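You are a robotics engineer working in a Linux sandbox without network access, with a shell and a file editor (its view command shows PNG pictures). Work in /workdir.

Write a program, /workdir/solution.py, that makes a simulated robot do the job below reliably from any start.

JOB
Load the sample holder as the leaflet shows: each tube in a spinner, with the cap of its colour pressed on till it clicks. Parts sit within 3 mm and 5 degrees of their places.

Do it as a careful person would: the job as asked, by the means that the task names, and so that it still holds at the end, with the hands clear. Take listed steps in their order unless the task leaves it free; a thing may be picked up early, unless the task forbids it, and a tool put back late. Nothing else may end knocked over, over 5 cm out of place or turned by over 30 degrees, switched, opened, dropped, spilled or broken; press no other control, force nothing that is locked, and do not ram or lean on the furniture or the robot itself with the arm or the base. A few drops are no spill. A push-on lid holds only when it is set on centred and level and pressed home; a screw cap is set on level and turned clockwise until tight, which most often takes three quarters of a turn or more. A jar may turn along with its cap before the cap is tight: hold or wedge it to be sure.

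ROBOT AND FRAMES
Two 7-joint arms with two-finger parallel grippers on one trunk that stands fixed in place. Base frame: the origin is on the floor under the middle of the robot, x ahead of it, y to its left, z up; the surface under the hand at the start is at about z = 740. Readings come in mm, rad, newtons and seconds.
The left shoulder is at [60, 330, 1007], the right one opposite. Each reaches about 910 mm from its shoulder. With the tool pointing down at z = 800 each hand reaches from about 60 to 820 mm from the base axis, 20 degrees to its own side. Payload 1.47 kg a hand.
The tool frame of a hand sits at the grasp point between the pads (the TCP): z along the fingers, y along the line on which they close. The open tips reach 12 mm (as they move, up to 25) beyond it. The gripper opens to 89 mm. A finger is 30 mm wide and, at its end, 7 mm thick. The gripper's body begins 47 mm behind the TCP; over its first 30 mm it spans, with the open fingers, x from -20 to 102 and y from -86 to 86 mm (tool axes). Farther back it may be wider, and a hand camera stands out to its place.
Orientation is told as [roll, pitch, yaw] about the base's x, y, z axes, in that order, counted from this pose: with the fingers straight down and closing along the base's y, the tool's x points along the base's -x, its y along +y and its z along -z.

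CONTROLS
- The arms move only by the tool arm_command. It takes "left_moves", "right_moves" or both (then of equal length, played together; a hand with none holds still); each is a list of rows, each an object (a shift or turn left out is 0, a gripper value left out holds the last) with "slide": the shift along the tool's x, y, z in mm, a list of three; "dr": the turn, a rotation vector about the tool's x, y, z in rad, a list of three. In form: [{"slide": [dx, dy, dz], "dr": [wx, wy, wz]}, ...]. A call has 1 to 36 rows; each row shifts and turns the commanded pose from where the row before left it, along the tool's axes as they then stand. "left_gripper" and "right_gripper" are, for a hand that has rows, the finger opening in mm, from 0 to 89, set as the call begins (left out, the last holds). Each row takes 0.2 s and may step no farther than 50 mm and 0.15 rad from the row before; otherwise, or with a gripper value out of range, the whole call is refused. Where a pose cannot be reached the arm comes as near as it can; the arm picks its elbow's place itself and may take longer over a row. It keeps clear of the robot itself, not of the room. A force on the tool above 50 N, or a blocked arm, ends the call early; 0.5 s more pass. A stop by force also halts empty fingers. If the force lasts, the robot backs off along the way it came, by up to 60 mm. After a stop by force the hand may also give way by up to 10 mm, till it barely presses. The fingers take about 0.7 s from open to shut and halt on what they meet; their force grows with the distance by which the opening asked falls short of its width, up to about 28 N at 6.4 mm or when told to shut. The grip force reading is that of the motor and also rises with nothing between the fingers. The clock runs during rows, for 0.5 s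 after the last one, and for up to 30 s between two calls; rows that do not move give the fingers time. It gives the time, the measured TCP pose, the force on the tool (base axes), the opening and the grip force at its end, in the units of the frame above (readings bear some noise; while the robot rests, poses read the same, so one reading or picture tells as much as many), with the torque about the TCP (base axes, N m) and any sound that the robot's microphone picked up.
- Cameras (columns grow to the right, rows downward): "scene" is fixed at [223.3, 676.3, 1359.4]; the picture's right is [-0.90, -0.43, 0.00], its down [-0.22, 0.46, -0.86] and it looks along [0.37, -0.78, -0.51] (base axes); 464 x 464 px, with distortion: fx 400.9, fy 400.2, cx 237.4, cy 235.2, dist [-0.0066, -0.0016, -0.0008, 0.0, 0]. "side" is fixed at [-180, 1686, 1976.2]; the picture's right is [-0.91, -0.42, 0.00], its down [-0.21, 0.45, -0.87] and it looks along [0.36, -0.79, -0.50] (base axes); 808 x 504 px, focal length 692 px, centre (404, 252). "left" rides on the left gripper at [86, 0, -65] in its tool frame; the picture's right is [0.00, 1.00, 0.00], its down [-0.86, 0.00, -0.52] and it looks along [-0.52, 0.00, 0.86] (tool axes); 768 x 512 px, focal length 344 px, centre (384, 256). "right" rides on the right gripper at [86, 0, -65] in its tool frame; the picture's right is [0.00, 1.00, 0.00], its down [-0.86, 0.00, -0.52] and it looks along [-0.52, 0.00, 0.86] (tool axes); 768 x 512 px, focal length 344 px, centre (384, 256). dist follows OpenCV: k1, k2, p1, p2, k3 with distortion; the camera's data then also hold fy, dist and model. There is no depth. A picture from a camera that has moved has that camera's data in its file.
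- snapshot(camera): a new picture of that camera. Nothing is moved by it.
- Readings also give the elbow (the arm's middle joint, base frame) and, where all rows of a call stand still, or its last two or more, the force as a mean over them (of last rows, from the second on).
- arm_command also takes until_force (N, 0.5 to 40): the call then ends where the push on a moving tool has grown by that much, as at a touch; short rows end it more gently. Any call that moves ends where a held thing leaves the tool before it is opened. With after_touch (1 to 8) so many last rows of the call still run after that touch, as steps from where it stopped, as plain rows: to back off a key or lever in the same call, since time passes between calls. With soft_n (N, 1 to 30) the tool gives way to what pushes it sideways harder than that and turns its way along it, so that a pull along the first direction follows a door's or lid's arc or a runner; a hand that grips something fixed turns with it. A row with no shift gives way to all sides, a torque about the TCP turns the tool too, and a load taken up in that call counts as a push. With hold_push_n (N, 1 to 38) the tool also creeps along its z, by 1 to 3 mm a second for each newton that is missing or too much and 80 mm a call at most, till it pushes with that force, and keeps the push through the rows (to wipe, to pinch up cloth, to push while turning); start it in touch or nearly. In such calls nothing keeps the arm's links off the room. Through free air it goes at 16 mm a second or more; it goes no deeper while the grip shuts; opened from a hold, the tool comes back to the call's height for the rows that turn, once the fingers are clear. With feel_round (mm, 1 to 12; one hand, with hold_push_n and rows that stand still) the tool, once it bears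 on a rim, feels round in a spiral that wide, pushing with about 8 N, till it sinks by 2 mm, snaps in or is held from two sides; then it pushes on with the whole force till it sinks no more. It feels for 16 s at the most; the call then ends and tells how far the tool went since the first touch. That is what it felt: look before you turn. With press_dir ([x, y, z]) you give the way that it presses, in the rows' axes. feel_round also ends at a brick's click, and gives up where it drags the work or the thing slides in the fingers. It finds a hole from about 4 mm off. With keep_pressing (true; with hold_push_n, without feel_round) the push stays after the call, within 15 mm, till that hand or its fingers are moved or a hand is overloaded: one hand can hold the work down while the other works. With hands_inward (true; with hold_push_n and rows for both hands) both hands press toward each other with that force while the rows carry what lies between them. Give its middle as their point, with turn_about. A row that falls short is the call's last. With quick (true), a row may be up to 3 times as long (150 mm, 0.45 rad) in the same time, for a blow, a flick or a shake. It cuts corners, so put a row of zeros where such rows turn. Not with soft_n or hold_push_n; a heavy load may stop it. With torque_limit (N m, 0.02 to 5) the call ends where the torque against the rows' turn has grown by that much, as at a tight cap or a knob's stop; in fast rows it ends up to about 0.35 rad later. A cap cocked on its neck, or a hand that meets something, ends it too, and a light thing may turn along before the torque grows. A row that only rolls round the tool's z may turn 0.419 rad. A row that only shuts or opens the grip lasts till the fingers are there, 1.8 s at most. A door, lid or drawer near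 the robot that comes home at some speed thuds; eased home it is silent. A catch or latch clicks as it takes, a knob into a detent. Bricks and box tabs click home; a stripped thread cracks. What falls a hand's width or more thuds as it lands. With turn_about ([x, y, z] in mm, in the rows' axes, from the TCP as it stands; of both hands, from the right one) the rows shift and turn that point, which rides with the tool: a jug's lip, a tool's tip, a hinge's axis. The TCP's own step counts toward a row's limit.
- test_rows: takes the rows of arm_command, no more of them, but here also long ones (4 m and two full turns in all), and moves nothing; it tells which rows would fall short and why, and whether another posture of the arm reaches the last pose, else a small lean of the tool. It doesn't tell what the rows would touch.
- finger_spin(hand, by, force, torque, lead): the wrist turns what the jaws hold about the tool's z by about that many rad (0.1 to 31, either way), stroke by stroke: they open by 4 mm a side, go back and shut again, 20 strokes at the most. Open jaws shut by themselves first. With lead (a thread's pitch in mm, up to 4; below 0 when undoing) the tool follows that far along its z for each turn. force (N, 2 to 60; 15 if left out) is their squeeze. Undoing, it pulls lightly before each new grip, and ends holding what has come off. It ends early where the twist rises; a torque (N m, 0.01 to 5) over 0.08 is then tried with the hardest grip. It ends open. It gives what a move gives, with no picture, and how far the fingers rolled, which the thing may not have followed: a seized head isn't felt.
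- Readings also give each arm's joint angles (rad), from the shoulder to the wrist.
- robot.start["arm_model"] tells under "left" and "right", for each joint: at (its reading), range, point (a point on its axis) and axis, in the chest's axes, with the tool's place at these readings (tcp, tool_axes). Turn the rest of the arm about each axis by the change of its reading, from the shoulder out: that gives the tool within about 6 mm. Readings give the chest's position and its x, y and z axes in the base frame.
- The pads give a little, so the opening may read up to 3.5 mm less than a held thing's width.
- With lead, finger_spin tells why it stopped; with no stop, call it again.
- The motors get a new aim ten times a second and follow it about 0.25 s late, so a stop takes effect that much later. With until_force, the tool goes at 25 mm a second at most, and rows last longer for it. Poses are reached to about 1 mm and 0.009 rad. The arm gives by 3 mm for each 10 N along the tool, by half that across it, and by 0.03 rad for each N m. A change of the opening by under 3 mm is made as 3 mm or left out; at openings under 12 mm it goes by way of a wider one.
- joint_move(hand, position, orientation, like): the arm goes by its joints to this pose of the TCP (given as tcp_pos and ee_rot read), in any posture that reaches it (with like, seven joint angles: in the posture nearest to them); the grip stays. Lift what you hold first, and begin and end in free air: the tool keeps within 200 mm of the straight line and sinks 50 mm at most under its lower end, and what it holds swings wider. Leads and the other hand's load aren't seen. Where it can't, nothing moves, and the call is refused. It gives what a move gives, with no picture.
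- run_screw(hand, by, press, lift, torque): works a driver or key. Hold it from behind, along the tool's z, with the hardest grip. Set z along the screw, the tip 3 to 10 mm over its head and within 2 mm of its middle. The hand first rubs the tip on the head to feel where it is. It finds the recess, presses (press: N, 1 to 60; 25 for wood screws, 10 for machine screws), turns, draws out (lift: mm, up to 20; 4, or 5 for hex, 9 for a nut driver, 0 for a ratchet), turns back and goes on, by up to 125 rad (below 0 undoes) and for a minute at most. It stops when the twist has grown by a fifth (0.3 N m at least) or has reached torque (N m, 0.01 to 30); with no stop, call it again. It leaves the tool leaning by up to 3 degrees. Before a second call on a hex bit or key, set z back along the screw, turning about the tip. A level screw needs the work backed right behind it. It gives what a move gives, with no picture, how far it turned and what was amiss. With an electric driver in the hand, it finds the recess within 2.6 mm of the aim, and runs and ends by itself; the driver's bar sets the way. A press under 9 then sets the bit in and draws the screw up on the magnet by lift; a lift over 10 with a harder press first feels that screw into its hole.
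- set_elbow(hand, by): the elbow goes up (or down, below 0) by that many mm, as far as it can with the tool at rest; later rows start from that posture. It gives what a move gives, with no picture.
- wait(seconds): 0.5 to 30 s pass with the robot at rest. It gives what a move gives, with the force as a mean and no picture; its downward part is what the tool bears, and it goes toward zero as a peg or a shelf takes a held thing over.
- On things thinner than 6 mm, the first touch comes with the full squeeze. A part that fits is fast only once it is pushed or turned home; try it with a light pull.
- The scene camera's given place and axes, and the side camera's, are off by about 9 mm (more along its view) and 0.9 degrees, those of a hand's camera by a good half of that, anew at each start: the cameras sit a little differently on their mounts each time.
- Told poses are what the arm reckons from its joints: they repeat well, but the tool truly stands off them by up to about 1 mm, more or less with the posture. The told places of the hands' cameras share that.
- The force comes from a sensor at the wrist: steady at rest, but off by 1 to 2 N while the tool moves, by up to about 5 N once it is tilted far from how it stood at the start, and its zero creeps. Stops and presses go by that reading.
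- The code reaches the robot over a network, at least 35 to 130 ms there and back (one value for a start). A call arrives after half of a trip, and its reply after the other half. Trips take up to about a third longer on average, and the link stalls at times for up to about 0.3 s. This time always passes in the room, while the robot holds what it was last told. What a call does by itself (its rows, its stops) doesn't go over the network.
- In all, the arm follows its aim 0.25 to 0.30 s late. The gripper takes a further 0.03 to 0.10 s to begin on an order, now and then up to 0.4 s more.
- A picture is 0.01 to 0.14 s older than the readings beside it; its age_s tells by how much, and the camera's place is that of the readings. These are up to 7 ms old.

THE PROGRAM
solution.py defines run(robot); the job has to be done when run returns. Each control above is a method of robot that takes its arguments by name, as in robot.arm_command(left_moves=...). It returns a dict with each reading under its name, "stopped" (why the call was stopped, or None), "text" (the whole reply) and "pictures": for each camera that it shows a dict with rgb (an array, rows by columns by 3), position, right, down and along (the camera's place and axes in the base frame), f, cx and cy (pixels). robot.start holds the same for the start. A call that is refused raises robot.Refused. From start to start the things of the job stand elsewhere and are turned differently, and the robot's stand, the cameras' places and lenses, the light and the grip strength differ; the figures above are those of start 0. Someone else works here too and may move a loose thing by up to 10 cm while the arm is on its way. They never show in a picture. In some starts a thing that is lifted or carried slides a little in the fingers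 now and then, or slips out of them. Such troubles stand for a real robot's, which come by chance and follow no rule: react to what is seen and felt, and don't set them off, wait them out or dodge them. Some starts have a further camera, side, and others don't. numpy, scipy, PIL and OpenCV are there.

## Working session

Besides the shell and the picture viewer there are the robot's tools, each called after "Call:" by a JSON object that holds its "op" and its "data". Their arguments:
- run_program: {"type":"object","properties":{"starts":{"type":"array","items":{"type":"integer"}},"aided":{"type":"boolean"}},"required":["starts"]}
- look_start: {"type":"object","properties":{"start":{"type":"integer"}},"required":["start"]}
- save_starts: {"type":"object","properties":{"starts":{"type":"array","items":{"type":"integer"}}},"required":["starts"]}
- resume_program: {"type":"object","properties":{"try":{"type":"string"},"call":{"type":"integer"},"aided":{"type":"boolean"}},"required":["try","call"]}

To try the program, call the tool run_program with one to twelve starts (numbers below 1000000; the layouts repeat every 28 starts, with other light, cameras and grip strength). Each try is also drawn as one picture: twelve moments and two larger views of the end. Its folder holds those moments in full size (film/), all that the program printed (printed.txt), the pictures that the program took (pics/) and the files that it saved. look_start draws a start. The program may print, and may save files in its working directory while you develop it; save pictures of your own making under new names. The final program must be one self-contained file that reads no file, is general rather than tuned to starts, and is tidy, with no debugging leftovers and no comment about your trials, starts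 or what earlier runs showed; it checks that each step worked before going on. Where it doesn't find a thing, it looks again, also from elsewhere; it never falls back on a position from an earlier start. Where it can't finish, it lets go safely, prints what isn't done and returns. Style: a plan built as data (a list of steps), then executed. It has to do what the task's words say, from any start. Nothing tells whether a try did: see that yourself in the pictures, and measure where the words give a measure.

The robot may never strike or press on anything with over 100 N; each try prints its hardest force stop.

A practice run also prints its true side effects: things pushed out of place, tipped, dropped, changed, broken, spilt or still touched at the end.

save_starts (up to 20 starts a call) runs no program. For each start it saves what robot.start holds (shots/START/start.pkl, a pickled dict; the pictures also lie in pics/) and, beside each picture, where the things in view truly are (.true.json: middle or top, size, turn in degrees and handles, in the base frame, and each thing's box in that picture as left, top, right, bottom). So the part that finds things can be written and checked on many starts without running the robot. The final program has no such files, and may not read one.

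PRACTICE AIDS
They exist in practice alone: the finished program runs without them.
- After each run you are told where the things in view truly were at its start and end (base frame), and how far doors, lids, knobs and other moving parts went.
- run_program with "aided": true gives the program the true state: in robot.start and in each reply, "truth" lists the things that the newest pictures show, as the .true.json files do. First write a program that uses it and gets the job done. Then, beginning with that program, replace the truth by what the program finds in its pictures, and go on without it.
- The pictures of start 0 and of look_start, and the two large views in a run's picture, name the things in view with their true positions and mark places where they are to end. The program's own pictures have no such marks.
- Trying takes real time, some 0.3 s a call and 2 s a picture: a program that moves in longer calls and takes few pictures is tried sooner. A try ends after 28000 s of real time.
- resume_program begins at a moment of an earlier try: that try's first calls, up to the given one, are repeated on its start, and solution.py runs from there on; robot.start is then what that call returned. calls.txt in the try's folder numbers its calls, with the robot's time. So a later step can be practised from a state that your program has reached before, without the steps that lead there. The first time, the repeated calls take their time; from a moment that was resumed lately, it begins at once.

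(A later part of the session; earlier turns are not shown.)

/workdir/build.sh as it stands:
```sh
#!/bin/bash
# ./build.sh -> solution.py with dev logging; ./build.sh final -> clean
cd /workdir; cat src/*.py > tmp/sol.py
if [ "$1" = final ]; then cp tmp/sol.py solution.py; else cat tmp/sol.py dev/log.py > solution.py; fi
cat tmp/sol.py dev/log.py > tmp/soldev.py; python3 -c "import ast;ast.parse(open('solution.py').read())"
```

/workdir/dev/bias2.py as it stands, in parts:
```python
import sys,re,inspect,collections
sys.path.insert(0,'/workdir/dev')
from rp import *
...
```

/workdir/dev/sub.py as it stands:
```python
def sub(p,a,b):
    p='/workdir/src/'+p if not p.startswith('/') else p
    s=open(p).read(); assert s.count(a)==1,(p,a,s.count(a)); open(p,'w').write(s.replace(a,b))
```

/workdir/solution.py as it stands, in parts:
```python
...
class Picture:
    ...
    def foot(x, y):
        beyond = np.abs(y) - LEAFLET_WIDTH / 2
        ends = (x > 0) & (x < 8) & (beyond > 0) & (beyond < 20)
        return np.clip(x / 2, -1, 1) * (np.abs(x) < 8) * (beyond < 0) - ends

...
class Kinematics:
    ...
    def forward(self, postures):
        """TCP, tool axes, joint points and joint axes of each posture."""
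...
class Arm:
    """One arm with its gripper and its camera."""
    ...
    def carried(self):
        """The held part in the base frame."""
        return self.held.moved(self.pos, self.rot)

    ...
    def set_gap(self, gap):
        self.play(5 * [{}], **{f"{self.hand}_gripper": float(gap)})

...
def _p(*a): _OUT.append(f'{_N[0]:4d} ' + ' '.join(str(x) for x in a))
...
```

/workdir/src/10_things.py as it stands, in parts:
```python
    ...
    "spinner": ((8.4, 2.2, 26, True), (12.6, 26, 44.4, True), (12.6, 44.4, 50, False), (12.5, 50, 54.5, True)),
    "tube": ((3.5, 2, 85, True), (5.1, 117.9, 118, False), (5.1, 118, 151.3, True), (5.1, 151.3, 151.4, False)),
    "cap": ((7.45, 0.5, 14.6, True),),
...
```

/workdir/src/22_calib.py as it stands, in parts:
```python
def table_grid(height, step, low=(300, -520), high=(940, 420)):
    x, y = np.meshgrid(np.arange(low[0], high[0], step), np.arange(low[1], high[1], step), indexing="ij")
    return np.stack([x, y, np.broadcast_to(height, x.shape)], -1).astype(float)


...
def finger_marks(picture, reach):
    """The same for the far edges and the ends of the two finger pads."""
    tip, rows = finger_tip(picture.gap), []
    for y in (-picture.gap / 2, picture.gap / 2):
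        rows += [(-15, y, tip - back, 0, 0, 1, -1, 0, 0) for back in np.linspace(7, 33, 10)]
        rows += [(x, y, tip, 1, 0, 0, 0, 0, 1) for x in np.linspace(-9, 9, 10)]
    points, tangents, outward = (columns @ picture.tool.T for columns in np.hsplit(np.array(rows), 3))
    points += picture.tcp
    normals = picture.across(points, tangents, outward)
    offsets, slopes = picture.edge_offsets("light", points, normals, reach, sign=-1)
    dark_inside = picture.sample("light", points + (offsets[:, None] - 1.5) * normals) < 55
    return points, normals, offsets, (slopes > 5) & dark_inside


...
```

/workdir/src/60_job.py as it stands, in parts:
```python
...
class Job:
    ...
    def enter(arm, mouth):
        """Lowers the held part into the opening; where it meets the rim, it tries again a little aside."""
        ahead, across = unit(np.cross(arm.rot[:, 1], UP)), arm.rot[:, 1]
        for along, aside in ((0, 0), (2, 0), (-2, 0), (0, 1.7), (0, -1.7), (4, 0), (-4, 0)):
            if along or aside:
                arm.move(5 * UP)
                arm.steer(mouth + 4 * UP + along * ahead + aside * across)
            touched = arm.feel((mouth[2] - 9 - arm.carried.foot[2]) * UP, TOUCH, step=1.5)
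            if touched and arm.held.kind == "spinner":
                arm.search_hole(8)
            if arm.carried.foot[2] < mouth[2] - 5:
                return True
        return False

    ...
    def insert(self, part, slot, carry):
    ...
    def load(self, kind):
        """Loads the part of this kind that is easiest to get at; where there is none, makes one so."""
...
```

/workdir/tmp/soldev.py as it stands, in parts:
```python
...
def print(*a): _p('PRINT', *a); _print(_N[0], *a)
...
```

```bash
cd /workdir && cat > tmp/e1.py <<'EOF'
import sys; sys.path.insert(0,'/workdir/dev')
from sub import sub
sub('22_calib.py','''        rows += [(x, y, tip, 1, 0, 0, 0, 0, 1)''','''        rows += [(x, y, tip - ROUNDED_TIP, 1, 0, 0, 0, 0, 1)''')
sub('22_calib.py','''def table_grid(''','''ROUNDED_TIP = 0.9       # by which a finger looks shorter than it is


def table_grid(''')
sub('10_things.py','(5.1, 117.9, 118, False), (5.1, 118, 151.3, True), (5.1, 151.3, 151.4, False)','(5.1, 118.4, 118.5, False), (5.1, 118.5, 151.8, True), (5.1, 151.8, 151.9, False)')
sub('60_job.py','((0, 0), (2, 0), (-2, 0), (0, 1.7), (0, -1.7), (4, 0), (-4, 0))','((0, 0), (-2, 0), (2, 0), (0, 1.8), (0, -1.8), (-4, 0), (4, 0))')
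EOF
python3 tmp/e1.py; ./build.sh; grep -n -B8 -A6 "left the tool" runs/016_start14/log.txt | cut -c1-230; python3 - <<'EOF'
import pickle,glob,re
for f in sorted(glob.glob('/workdir/runs/01[5-9]*/rec.pkl')):
    st,log=pickle.load(open(f,'rb'))
    for i,(n,a,r) in enumerate(log,1):
        if not isinstance(r,str) and (r.get('stopped') and 'left the tool' in r['stopped'] or 'thud' in str(r.get('heard')) or 'slid' in r['text']):
            print(f,i,n,r['stopped'],r.get('heard'),r['right_tcp_pos'],r['left_tcp_pos'],r['time_s'], log[i-2][2]['time_s'],log[i-2][2]['right_tcp_pos'],log[i-2][2]['left_tcp_pos'])
EOF
```

```text
37- 192   held [ 1.17 -0.15 -0.54] dt1.9 t2.2 m0.61 err [ 0.6 -0.1 -0.7] tt 0
38- 193   feel 51 4.0N False foot z -40.4 F [ 0.4 -0.8 -0.5] gap 24.0
39- 194   feel 8 4.0N False foot z -48.0 F [ 0.3 -0.6 -0.2] gap 24.0
40- 197   settle [-0.81  0.01  0.08] m0.95 err [ 0.5 -0.4  0.6] tt 0
41- 197 TAKE spinner [403. 139. 767.] t0 l 0.5 w25 y135 p-15 -> y60 p-15
42- 202   settle [ 0.46 -0.33  0.05] m0.91 err [0.4 0.3 0.5] tt 0
43- 204   feel 60 4.0N False pos [405.6 135.8 799. ] F [0.  0.  0.2] gap 33.2
44- 206   grip [ 0.18 -0.4   0.03] t0.1 m0.85 err [ 0.6 -0.1 -0.5] tt 0
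45: 208    ! joint_move thud stopped (left hand): the held thing left the tool; the commanded pose is now the measured one
46- 208 PRINT load spinner 1 of 4: the spinner slipped out of the fingers
47- 247 SURVEY loaded  loose ['rt646,137', 'yt545,115', 'bt697,148', 'gt596,126', 'ts724,-169', 'ts432,20', 'ts474,255', 'ts507,189t91', 'rc457,-131', 'yc534,-93', 'bc460,-285', 'gc588,-208']
48- 247 TAKE spinner [432.  20. 767.] t0 l 0.5 w25 y135 p-15 -> y60 p-15
49- 252   settle [ 0.72 -0.17  0.05] m0.90 err [ 0.5 -0.8  0.5] tt 0
50- 254   feel 61 4.0N False pos [433.9  18.3 797.9] F [0.  0.1 0. ] gap 32.4
51- 256   grip [ 0.07 -0.44  0.  ] t0.2 m0.79 err [ 0.6 -1.2  0.5] tt 0
/workdir/runs/016_start14/rec.pkl 208 joint_move stopped (left hand): the held thing left the tool; the commanded pose is now the measured one thud [300.4, -329.9, 1059.8] [470.5, 110.8, 954.1] 428.6 426.6 [300.1, -330.1, 1060.1] [405.0, 136.4, 858.8]
```

```bash
cd /workdir && cat > dev/drop.py <<'EOF'

# ---- development only: lets a tube and a cap go during their carry ----
_swing = Arm.swing; _D = {}
def _dropping(arm, pos, rot, posture):
    if not _D:
        rng = np.random.default_rng(int(np.asarray(arm.robot.start['pictures']['left']['rgb']).sum()))
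        _D.update(rng=rng, tube=rng.integers(1, 5), cap=rng.integers(1, 6), spinner=rng.integers(1, 8), last=None)
    if arm.held and _D['last'] is not arm.origin:
        _D['last'] = arm.origin; _D[arm.held.kind] -= 1
        if _D[arm.held.kind] == 0:
            q = arm.posture + _D['rng'].uniform(0.1, 0.95) * (posture - arm.posture)
            p, r, _, _ = arm.planner.kinematics[arm.hand].forward(q)
            _swing(arm, p[0], r[0], q); _p('PRINT DROP', arm.held, arm.carried.foot.round())
            arm.set_gap(arm.gap + 8); arm.set_gap(0)
    _swing(arm, pos, rot, posture)
Arm.swing = _dropping
EOF
cat >> build.sh <<'EOF'
if [ "$1" = drop ]; then cat dev/drop.py >> solution.py; fi
EOF
./build.sh drop
```

```text
(no output)
```

Call:
{"op": "run_program", "data": {"starts": [77,57,58,60,62], "aided": true}}

```text
start 77: the program ran to its end; ended at 1242 s after 718 calls; force stops 0; side effects: none; picture: runs/020_start77/film.png
truly, at the start (base frame, mm): spinner middle [533.0, -107.0, 767.0], turned 52.0 degrees; spinner middle [562.0, 0.0, 767.0], turned -94.0 degrees; spinner middle [445.0, -365.0, 767.0], turned -58.0 degrees; spinner middle [538.0, -180.0, 767.0], turned 83.0 degrees; red sample tube middle [617.0, 140.0, 841.0], turned -76.0 degrees; yellow sample tube middle [516.0, 115.0, 841.0], turned -76.0 degrees; blue sample tube middle [668.0, 152.0, 841.0], turned -76.0 degrees; green sample tube middle [567.0, 127.0, 841.0], turned -76.0 degrees; red cap middle [622.0, -216.0, 747.0], turned 29.0 degrees; yellow cap middle [695.0, -136.0, 747.0], turned 155.0 degrees; blue cap middle [717.0, -406.0, 747.0], turned -156.0 degrees; green cap middle [500.0, -185.0, 747.0], turned 147.0 degrees; tube holder middle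 [592.0, 133.0, 766.0], turned -76.0 degrees; thumb nut middle [540.0, 410.0, 767.0], turned -90.0 degrees; spinner board middle [567.0, -292.0, 757.0], turned -90.0 degrees; thumb nut middle [605.0, 410.0, 767.0], turned -90.0 degrees
truly, at the end (base frame, mm): spinner middle [644.0, -34.0, 816.0], turned 60.0 degrees; spinner middle [645.0, -138.0, 816.0], turned -157.0 degrees; spinner middle [645.0, 18.0, 816.0], turned -121.0 degrees; spinner middle [644.0, -86.0, 816.0], turned 90.0 degrees; red sample tube middle [646.0, 18.0, 841.0], turned -91.0 degrees; yellow sample tube middle [644.0, -34.0, 841.0], turned -91.0 degrees; blue sample tube middle [644.0, -86.0, 841.0], turned -90.0 degrees; green sample tube middle [645.0, -138.0, 841.0], turned -19.0 degrees; red cap middle [646.0, 18.0, 926.0], turned 129.0 degrees; yellow cap middle [644.0, -34.0, 926.0], turned -102.0 degrees; blue cap middle [644.0, -86.0, 926.0], turned -123.0 degrees; green cap middle [645.0, -138.0, 927.0], turned 148.0 degrees; thumb nut middle [540.0, 410.0, 767.0], turned -90.0 degrees; thumb nut middle [540.0, 470.0, 767.0], turned -90.0 degrees; spinner board middle [567.0, -292.0, 757.0], turned -90.0 degrees; thumb nut middle [605.0, 410.0, 767.0], turned -90.0 degrees
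70 bring out what the spinners would hem in: the red cap slipped out of the fingers
331 load spinner 4 of 4: the spinner slipped out of the fingers
456 load tube 2 of 4: the green tube slipped out of the fingers
718 done: the holder is loaded
calls 718 cpu 196

start 57: the program ran to its end; ended at 1562 s after 912 calls; force stops 0; side effects: none; picture: runs/020_start57/film.png
truly, at the start (base frame, mm): spinner middle [782.0, -319.0, 767.0], turned 171.0 degrees; spinner middle [625.0, 104.0, 767.0], turned -125.0 degrees; spinner middle [600.0, -289.0, 767.0], turned -136.0 degrees; spinner middle [562.0, -160.0, 767.0], turned -31.0 degrees; red sample tube middle [655.0, 206.0, 841.0], turned -107.0 degrees; yellow sample tube middle [556.0, 236.0, 841.0], turned -107.0 degrees; blue sample tube middle [705.0, 190.0, 841.0], turned -107.0 degrees; green sample tube middle [605.0, 221.0, 841.0], turned -107.0 degrees; red cap middle [509.0, -176.0, 747.0], turned 18.0 degrees; yellow cap middle [536.0, -328.0, 747.0], turned 122.0 degrees; blue cap middle [600.0, -67.0, 747.0], turned -165.0 degrees; green cap middle [618.0, -218.0, 759.0], turned -56.0 degrees; spinner board middle [680.0, -213.0, 757.0], turned -87.0 degrees; tube holder middle [630.0, 213.0, 766.0], turned -107.0 degrees
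truly, at the end (base frame, mm): spinner middle [695.0, -87.0, 816.0], turned -120.0 degrees; spinner middle [695.0, -36.0, 816.0], turned -135.0 degrees; spinner middle [695.0, 16.0, 816.0], turned 30.0 degrees; spinner middle [695.0, 68.0, 816.0], turned 0.0 degrees; red sample tube middle [695.0, 68.0, 841.0], turned -135.0 degrees; yellow sample tube middle [695.0, 16.0, 841.0], turned -137.0 degrees; blue sample tube middle [695.0, -36.0, 841.0], turned -136.0 degrees; green sample tube middle [695.0, -87.0, 841.0], turned -122.0 degrees; red cap middle [696.0, 68.0, 927.0], turned 48.0 degrees; yellow cap middle [695.0, 16.0, 927.0], turned 48.0 degrees; blue cap middle [696.0, -35.0, 927.0], turned -119.0 degrees; green cap middle [695.0, -88.0, 927.0], turned -11.0 degrees; thumb nut middle [590.0, 460.0, 767.0], turned -90.0 degrees
122 load spinner 4 of 4: the spinner slipped out of the fingers
271 load tube 3 of 4: the red tube slipped out of the fingers
407 load cap 2 of 4: the yellow cap slipped out of the fingers
507 load cap 4 of 4: the yellow cap is no longer where it was
912 done: the holder is loaded
calls 912 cpu 174

start 58: the program ran to its end; ended at 1131 s after 640 calls; force stops 0; side effects: none; picture: runs/020_start58/film.png
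truly, at the start (base frame, mm): spinner middle [582.0, -299.0, 767.0], turned -38.0 degrees; spinner middle [529.0, -97.0, 767.0], turned 81.0 degrees; spinner middle [506.0, 17.0, 767.0], turned 147.0 degrees; spinner middle [564.0, -52.0, 767.0], turned 1.0 degrees; red sample tube middle [642.0, 276.0, 841.0], turned -85.0 degrees; yellow sample tube middle [538.0, 267.0, 841.0], turned -85.0 degrees; blue sample tube middle [693.0, 281.0, 841.0], turned -85.0 degrees; green sample tube middle [590.0, 272.0, 841.0], turned -85.0 degrees; red cap middle [561.0, 81.0, 747.0], turned -106.0 degrees; yellow cap middle [737.0, -29.0, 747.0], turned 144.0 degrees; blue cap middle [497.0, -272.0, 747.0], turned 23.0 degrees; green cap middle [666.0, -249.0, 759.0], turned -80.0 degrees; thumb nut middle [540.0, 570.0, 767.0], turned -90.0 degrees; thumb nut middle [540.0, 510.0, 767.0], turned -90.0 degrees; thumb nut middle [605.0, 570.0, 767.0], turned -90.0 degrees; thumb nut middle [605.0, 510.0, 767.0], turned -90.0 degrees
truly, at the end (base frame, mm): spinner middle [645.0, 14.0, 816.0], turned 88.0 degrees; spinner middle [645.0, -37.0, 816.0], turned 31.0 degrees; spinner middle [645.0, 119.0, 816.0], turned -151.0 degrees; spinner middle [645.0, 66.0, 816.0], turned 31.0 degrees; red sample tube middle [645.0, 119.0, 841.0], turned -100.0 degrees; yellow sample tube middle [540.0, 154.0, 745.0], turned -77.0 degrees; blue sample tube middle [645.0, 14.0, 841.0], turned -114.0 degrees; green sample tube middle [646.0, -37.0, 841.0], turned 154.0 degrees; red cap middle [561.0, 81.0, 747.0], turned -106.0 degrees; yellow cap middle [737.0, -29.0, 747.0], turned 144.0 degrees; blue cap middle [497.0, -272.0, 747.0], turned 23.0 degrees; green cap middle [666.0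, -249.0, 759.0], turned -80.0 degrees; thumb nut middle [540.0, 510.0, 767.0], turned -90.0 degrees; thumb nut middle [540.0, 570.0, 767.0], turned -90.0 degrees; tube holder middle [616.0, 274.0, 766.0], turned -85.0 degrees
70 load spinner 2 of 4: the spinner slipped out of the fingers
215 load tube 1 of 4: the yellow tube slipped out of the fingers
334 load tube 4 of 4: no tube that the hands can reach is in view
374 load tube 4 of 4: no tube that the hands can reach is in view
412 load tube 4 of 4: no tube that the hands can reach is in view
450 load tube 4 of 4: no tube that the hands can reach is in view
488 load tube 4 of 4: no tube that the hands can reach is in view
526 load tube 4 of 4: no tube that the hands can reach is in view
564 load tube 4 of 4: no tube that the hands can reach is in view
602 load tube 4 of 4: no tube that the hands can reach is in view
640 not done: load tube 4 of 4; load cap 1 of 4; load cap 2 of 4; load cap 3 of 4; load cap 4 of 4
calls 640 cpu 217

start 60: the program ran to its end; ended at 999 s after 625 calls; force stops 0; side effects: none; picture: runs/020_start60/film.png
truly, at the start (base frame, mm): spinner middle [488.0, -148.0, 767.0], turned -107.0 degrees; spinner middle [706.0, 103.0, 767.0], turned -22.0 degrees; spinner middle [698.0, 159.0, 767.0], turned 164.0 degrees; spinner middle [730.0, -17.0, 767.0], turned -81.0 degrees; red sample tube middle [643.0, 270.0, 841.0], turned -123.0 degrees; yellow sample tube middle [556.0, 327.0, 841.0], turned -123.0 degrees; blue sample tube middle [687.0, 242.0, 841.0], turned -123.0 degrees; green sample tube middle [600.0, 299.0, 841.0], turned -123.0 degrees; red cap middle [561.0, -22.0, 747.0], turned -53.0 degrees; yellow cap middle [713.0, 41.0, 747.0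], turned -20.0 degrees; blue cap middle [525.0, 23.0, 747.0], turned -60.0 degrees; green cap middle [490.0, 0.0, 747.0], turned -49.0 degrees; thumb nut middle [540.0, 570.0, 767.0], turned -90.0 degrees; thumb nut middle [540.0, 510.0, 767.0], turned -90.0 degrees; thumb nut middle [605.0, 570.0, 767.0], turned -90.0 degrees; spinner board middle [615.0, -180.0, 757.0], turned -90.0 degrees
truly, at the end (base frame, mm): spinner middle [644.0, -38.0, 816.0], turned 58.0 degrees; spinner middle [645.0, 66.0, 816.0], turned -28.0 degrees; spinner middle [645.0, 119.0, 816.0], turned 150.0 degrees; spinner middle [645.0, 15.0, 816.0], turned -91.0 degrees; red sample tube middle [645.0, 119.0, 841.0], turned -170.0 degrees; yellow sample tube middle [645.0, 66.0, 841.0], turned -33.0 degrees; blue sample tube middle [645.0, 14.0, 841.0], turned -138.0 degrees; green sample tube middle [644.0, -38.0, 841.0], turned 117.0 degrees; red cap middle [645.0, 118.0, 927.0], turned -38.0 degrees; yellow cap middle [645.0, 66.0, 926.0], turned -5.0 degrees; blue cap middle [645.0, 14.0, 926.0], turned -135.0 degrees; green cap middle [644.0, -38.0, 926.0], turned -44.0 degrees; thumb nut middle [540.0, 510.0, 767.0], turned -90.0 degrees; thumb nut middle [540.0, 570.0, 767.0], turned -90.0 degrees
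50 load spinner 1 of 4: the spinner slipped out of the fingers
325 load tube 3 of 4: the red tube slipped out of the fingers
431 load cap 1 of 4: the green cap slipped out of the fingers
625 done: the holder is loaded
calls 625 cpu 137

start 62: the program ran to its end; ended at 1413 s after 834 calls; force stops 0; side effects: none; picture: runs/020_start62/film.png
truly, at the start (base frame, mm): spinner middle [551.0, -23.0, 767.0], turned -76.0 degrees; spinner middle [601.0, -298.0, 767.0], turned 124.0 degrees; spinner middle [752.0, 69.0, 767.0], turned -19.0 degrees; spinner middle [509.0, -282.0, 767.0], turned -63.0 degrees; red sample tube middle [594.0, 246.0, 841.0], turned -72.0 degrees; yellow sample tube middle [495.0, 214.0, 841.0], turned -72.0 degrees; blue sample tube middle [643.0, 262.0, 841.0], turned -72.0 degrees; green sample tube middle [544.0, 230.0, 841.0], turned -72.0 degrees; red cap middle [738.0, -248.0, 747.0], turned 168.0 degrees; yellow cap middle [697.0, -80.0, 747.0], turned -75.0 degrees; blue cap middle [452.0, -79.0, 747.0], turned 122.0 degrees; green cap middle [440.0, -210.0, 747.0], turned 92.0 degrees; thumb nut middle [540.0, 570.0, 767.0], turned -90.0 degrees; thumb nut middle [540.0, 510.0, 767.0], turned -90.0 degrees; thumb nut middle [605.0, 570.0, 767.0], turned -90.0 degrees; thumb nut middle [605.0, 510.0, 767.0], turned -90.0 degrees
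truly, at the end (base frame, mm): spinner middle [645.0, 67.0, 816.0], turned 0.0 degrees; spinner middle [645.0, 15.0, 816.0], turned -120.0 degrees; spinner middle [645.0, -37.0, 816.0], turned -30.0 degrees; spinner middle [644.0, 118.0, 816.0], turned 123.0 degrees; red sample tube middle [644.0, 118.0, 841.0], turned -177.0 degrees; yellow sample tube middle [645.0, 67.0, 841.0], turned 18.0 degrees; blue sample tube middle [645.0, 15.0, 841.0], turned -88.0 degrees; green sample tube middle [645.0, -37.0, 841.0], turned 77.0 degrees; red cap middle [645.0, 118.0, 927.0], turned 145.0 degrees; yellow cap middle [645.0, 67.0, 926.0], turned -97.0 degrees; blue cap middle [645.0, 15.0, 926.0], turned -77.0 degrees; green cap middle [645.0, -38.0, 927.0], turned 137.0 degrees; thumb nut middle [540.0, 510.0, 767.0], turned -90.0 degrees; tube holder middle [569.0, 238.0, 766.0], turned -72.0 degrees; thumb nut middle [540.0, 570.0, 767.0], turned -90.0 degrees
174 load tube 2 of 4: the green tube slipped out of the fingers
333 load cap 2 of 4: the blue cap slipped out of the fingers
385 load cap 2 of 4: the red cap slipped out of the fingers
729 load cap 4 of 4: the fingers shut to 0 mm, not on the red cap
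834 done: the holder is loaded
calls 834 cpu 149
```

```bash
cd /workdir && ls && ls runs | tail -20 && wc -l src/*.py && cat build.sh
```

```text
build.sh
dev
pics
runs
shots
solution.py
src
start0
tmp
018_start41
018_start43
018_start44
018_start45
018_start46
018_start63
019_start47
019_start48
019_start49
019_start50
019_start51
019_start52
019_start53
019_start54
019_start83
020_start57
020_start58
020_start60
020_start62
020_start77
   58 src/00_head.py
  183 src/10_things.py
  164 src/20_picture.py
   97 src/22_calib.py
  152 src/24_find.py
   57 src/26_scene.py
   86 src/28_watch.py
   79 src/30_kin.py
  336 src/40_plan.py
  123 src/50_arms.py
  362 src/60_job.py
 1697 total
#!/bin/bash
# ./build.sh -> solution.py with dev logging; ./build.sh final -> clean
cd /workdir; cat src/*.py > tmp/sol.py
if [ "$1" = final ]; then cp tmp/sol.py solution.py; else cat tmp/sol.py dev/log.py > solution.py; fi
cat tmp/sol.py dev/log.py > tmp/soldev.py; python3 -c "import ast;ast.parse(open('solution.py').read())"
if [ "$1" = drop ]; then cat dev/drop.py >> solution.py; fi
```

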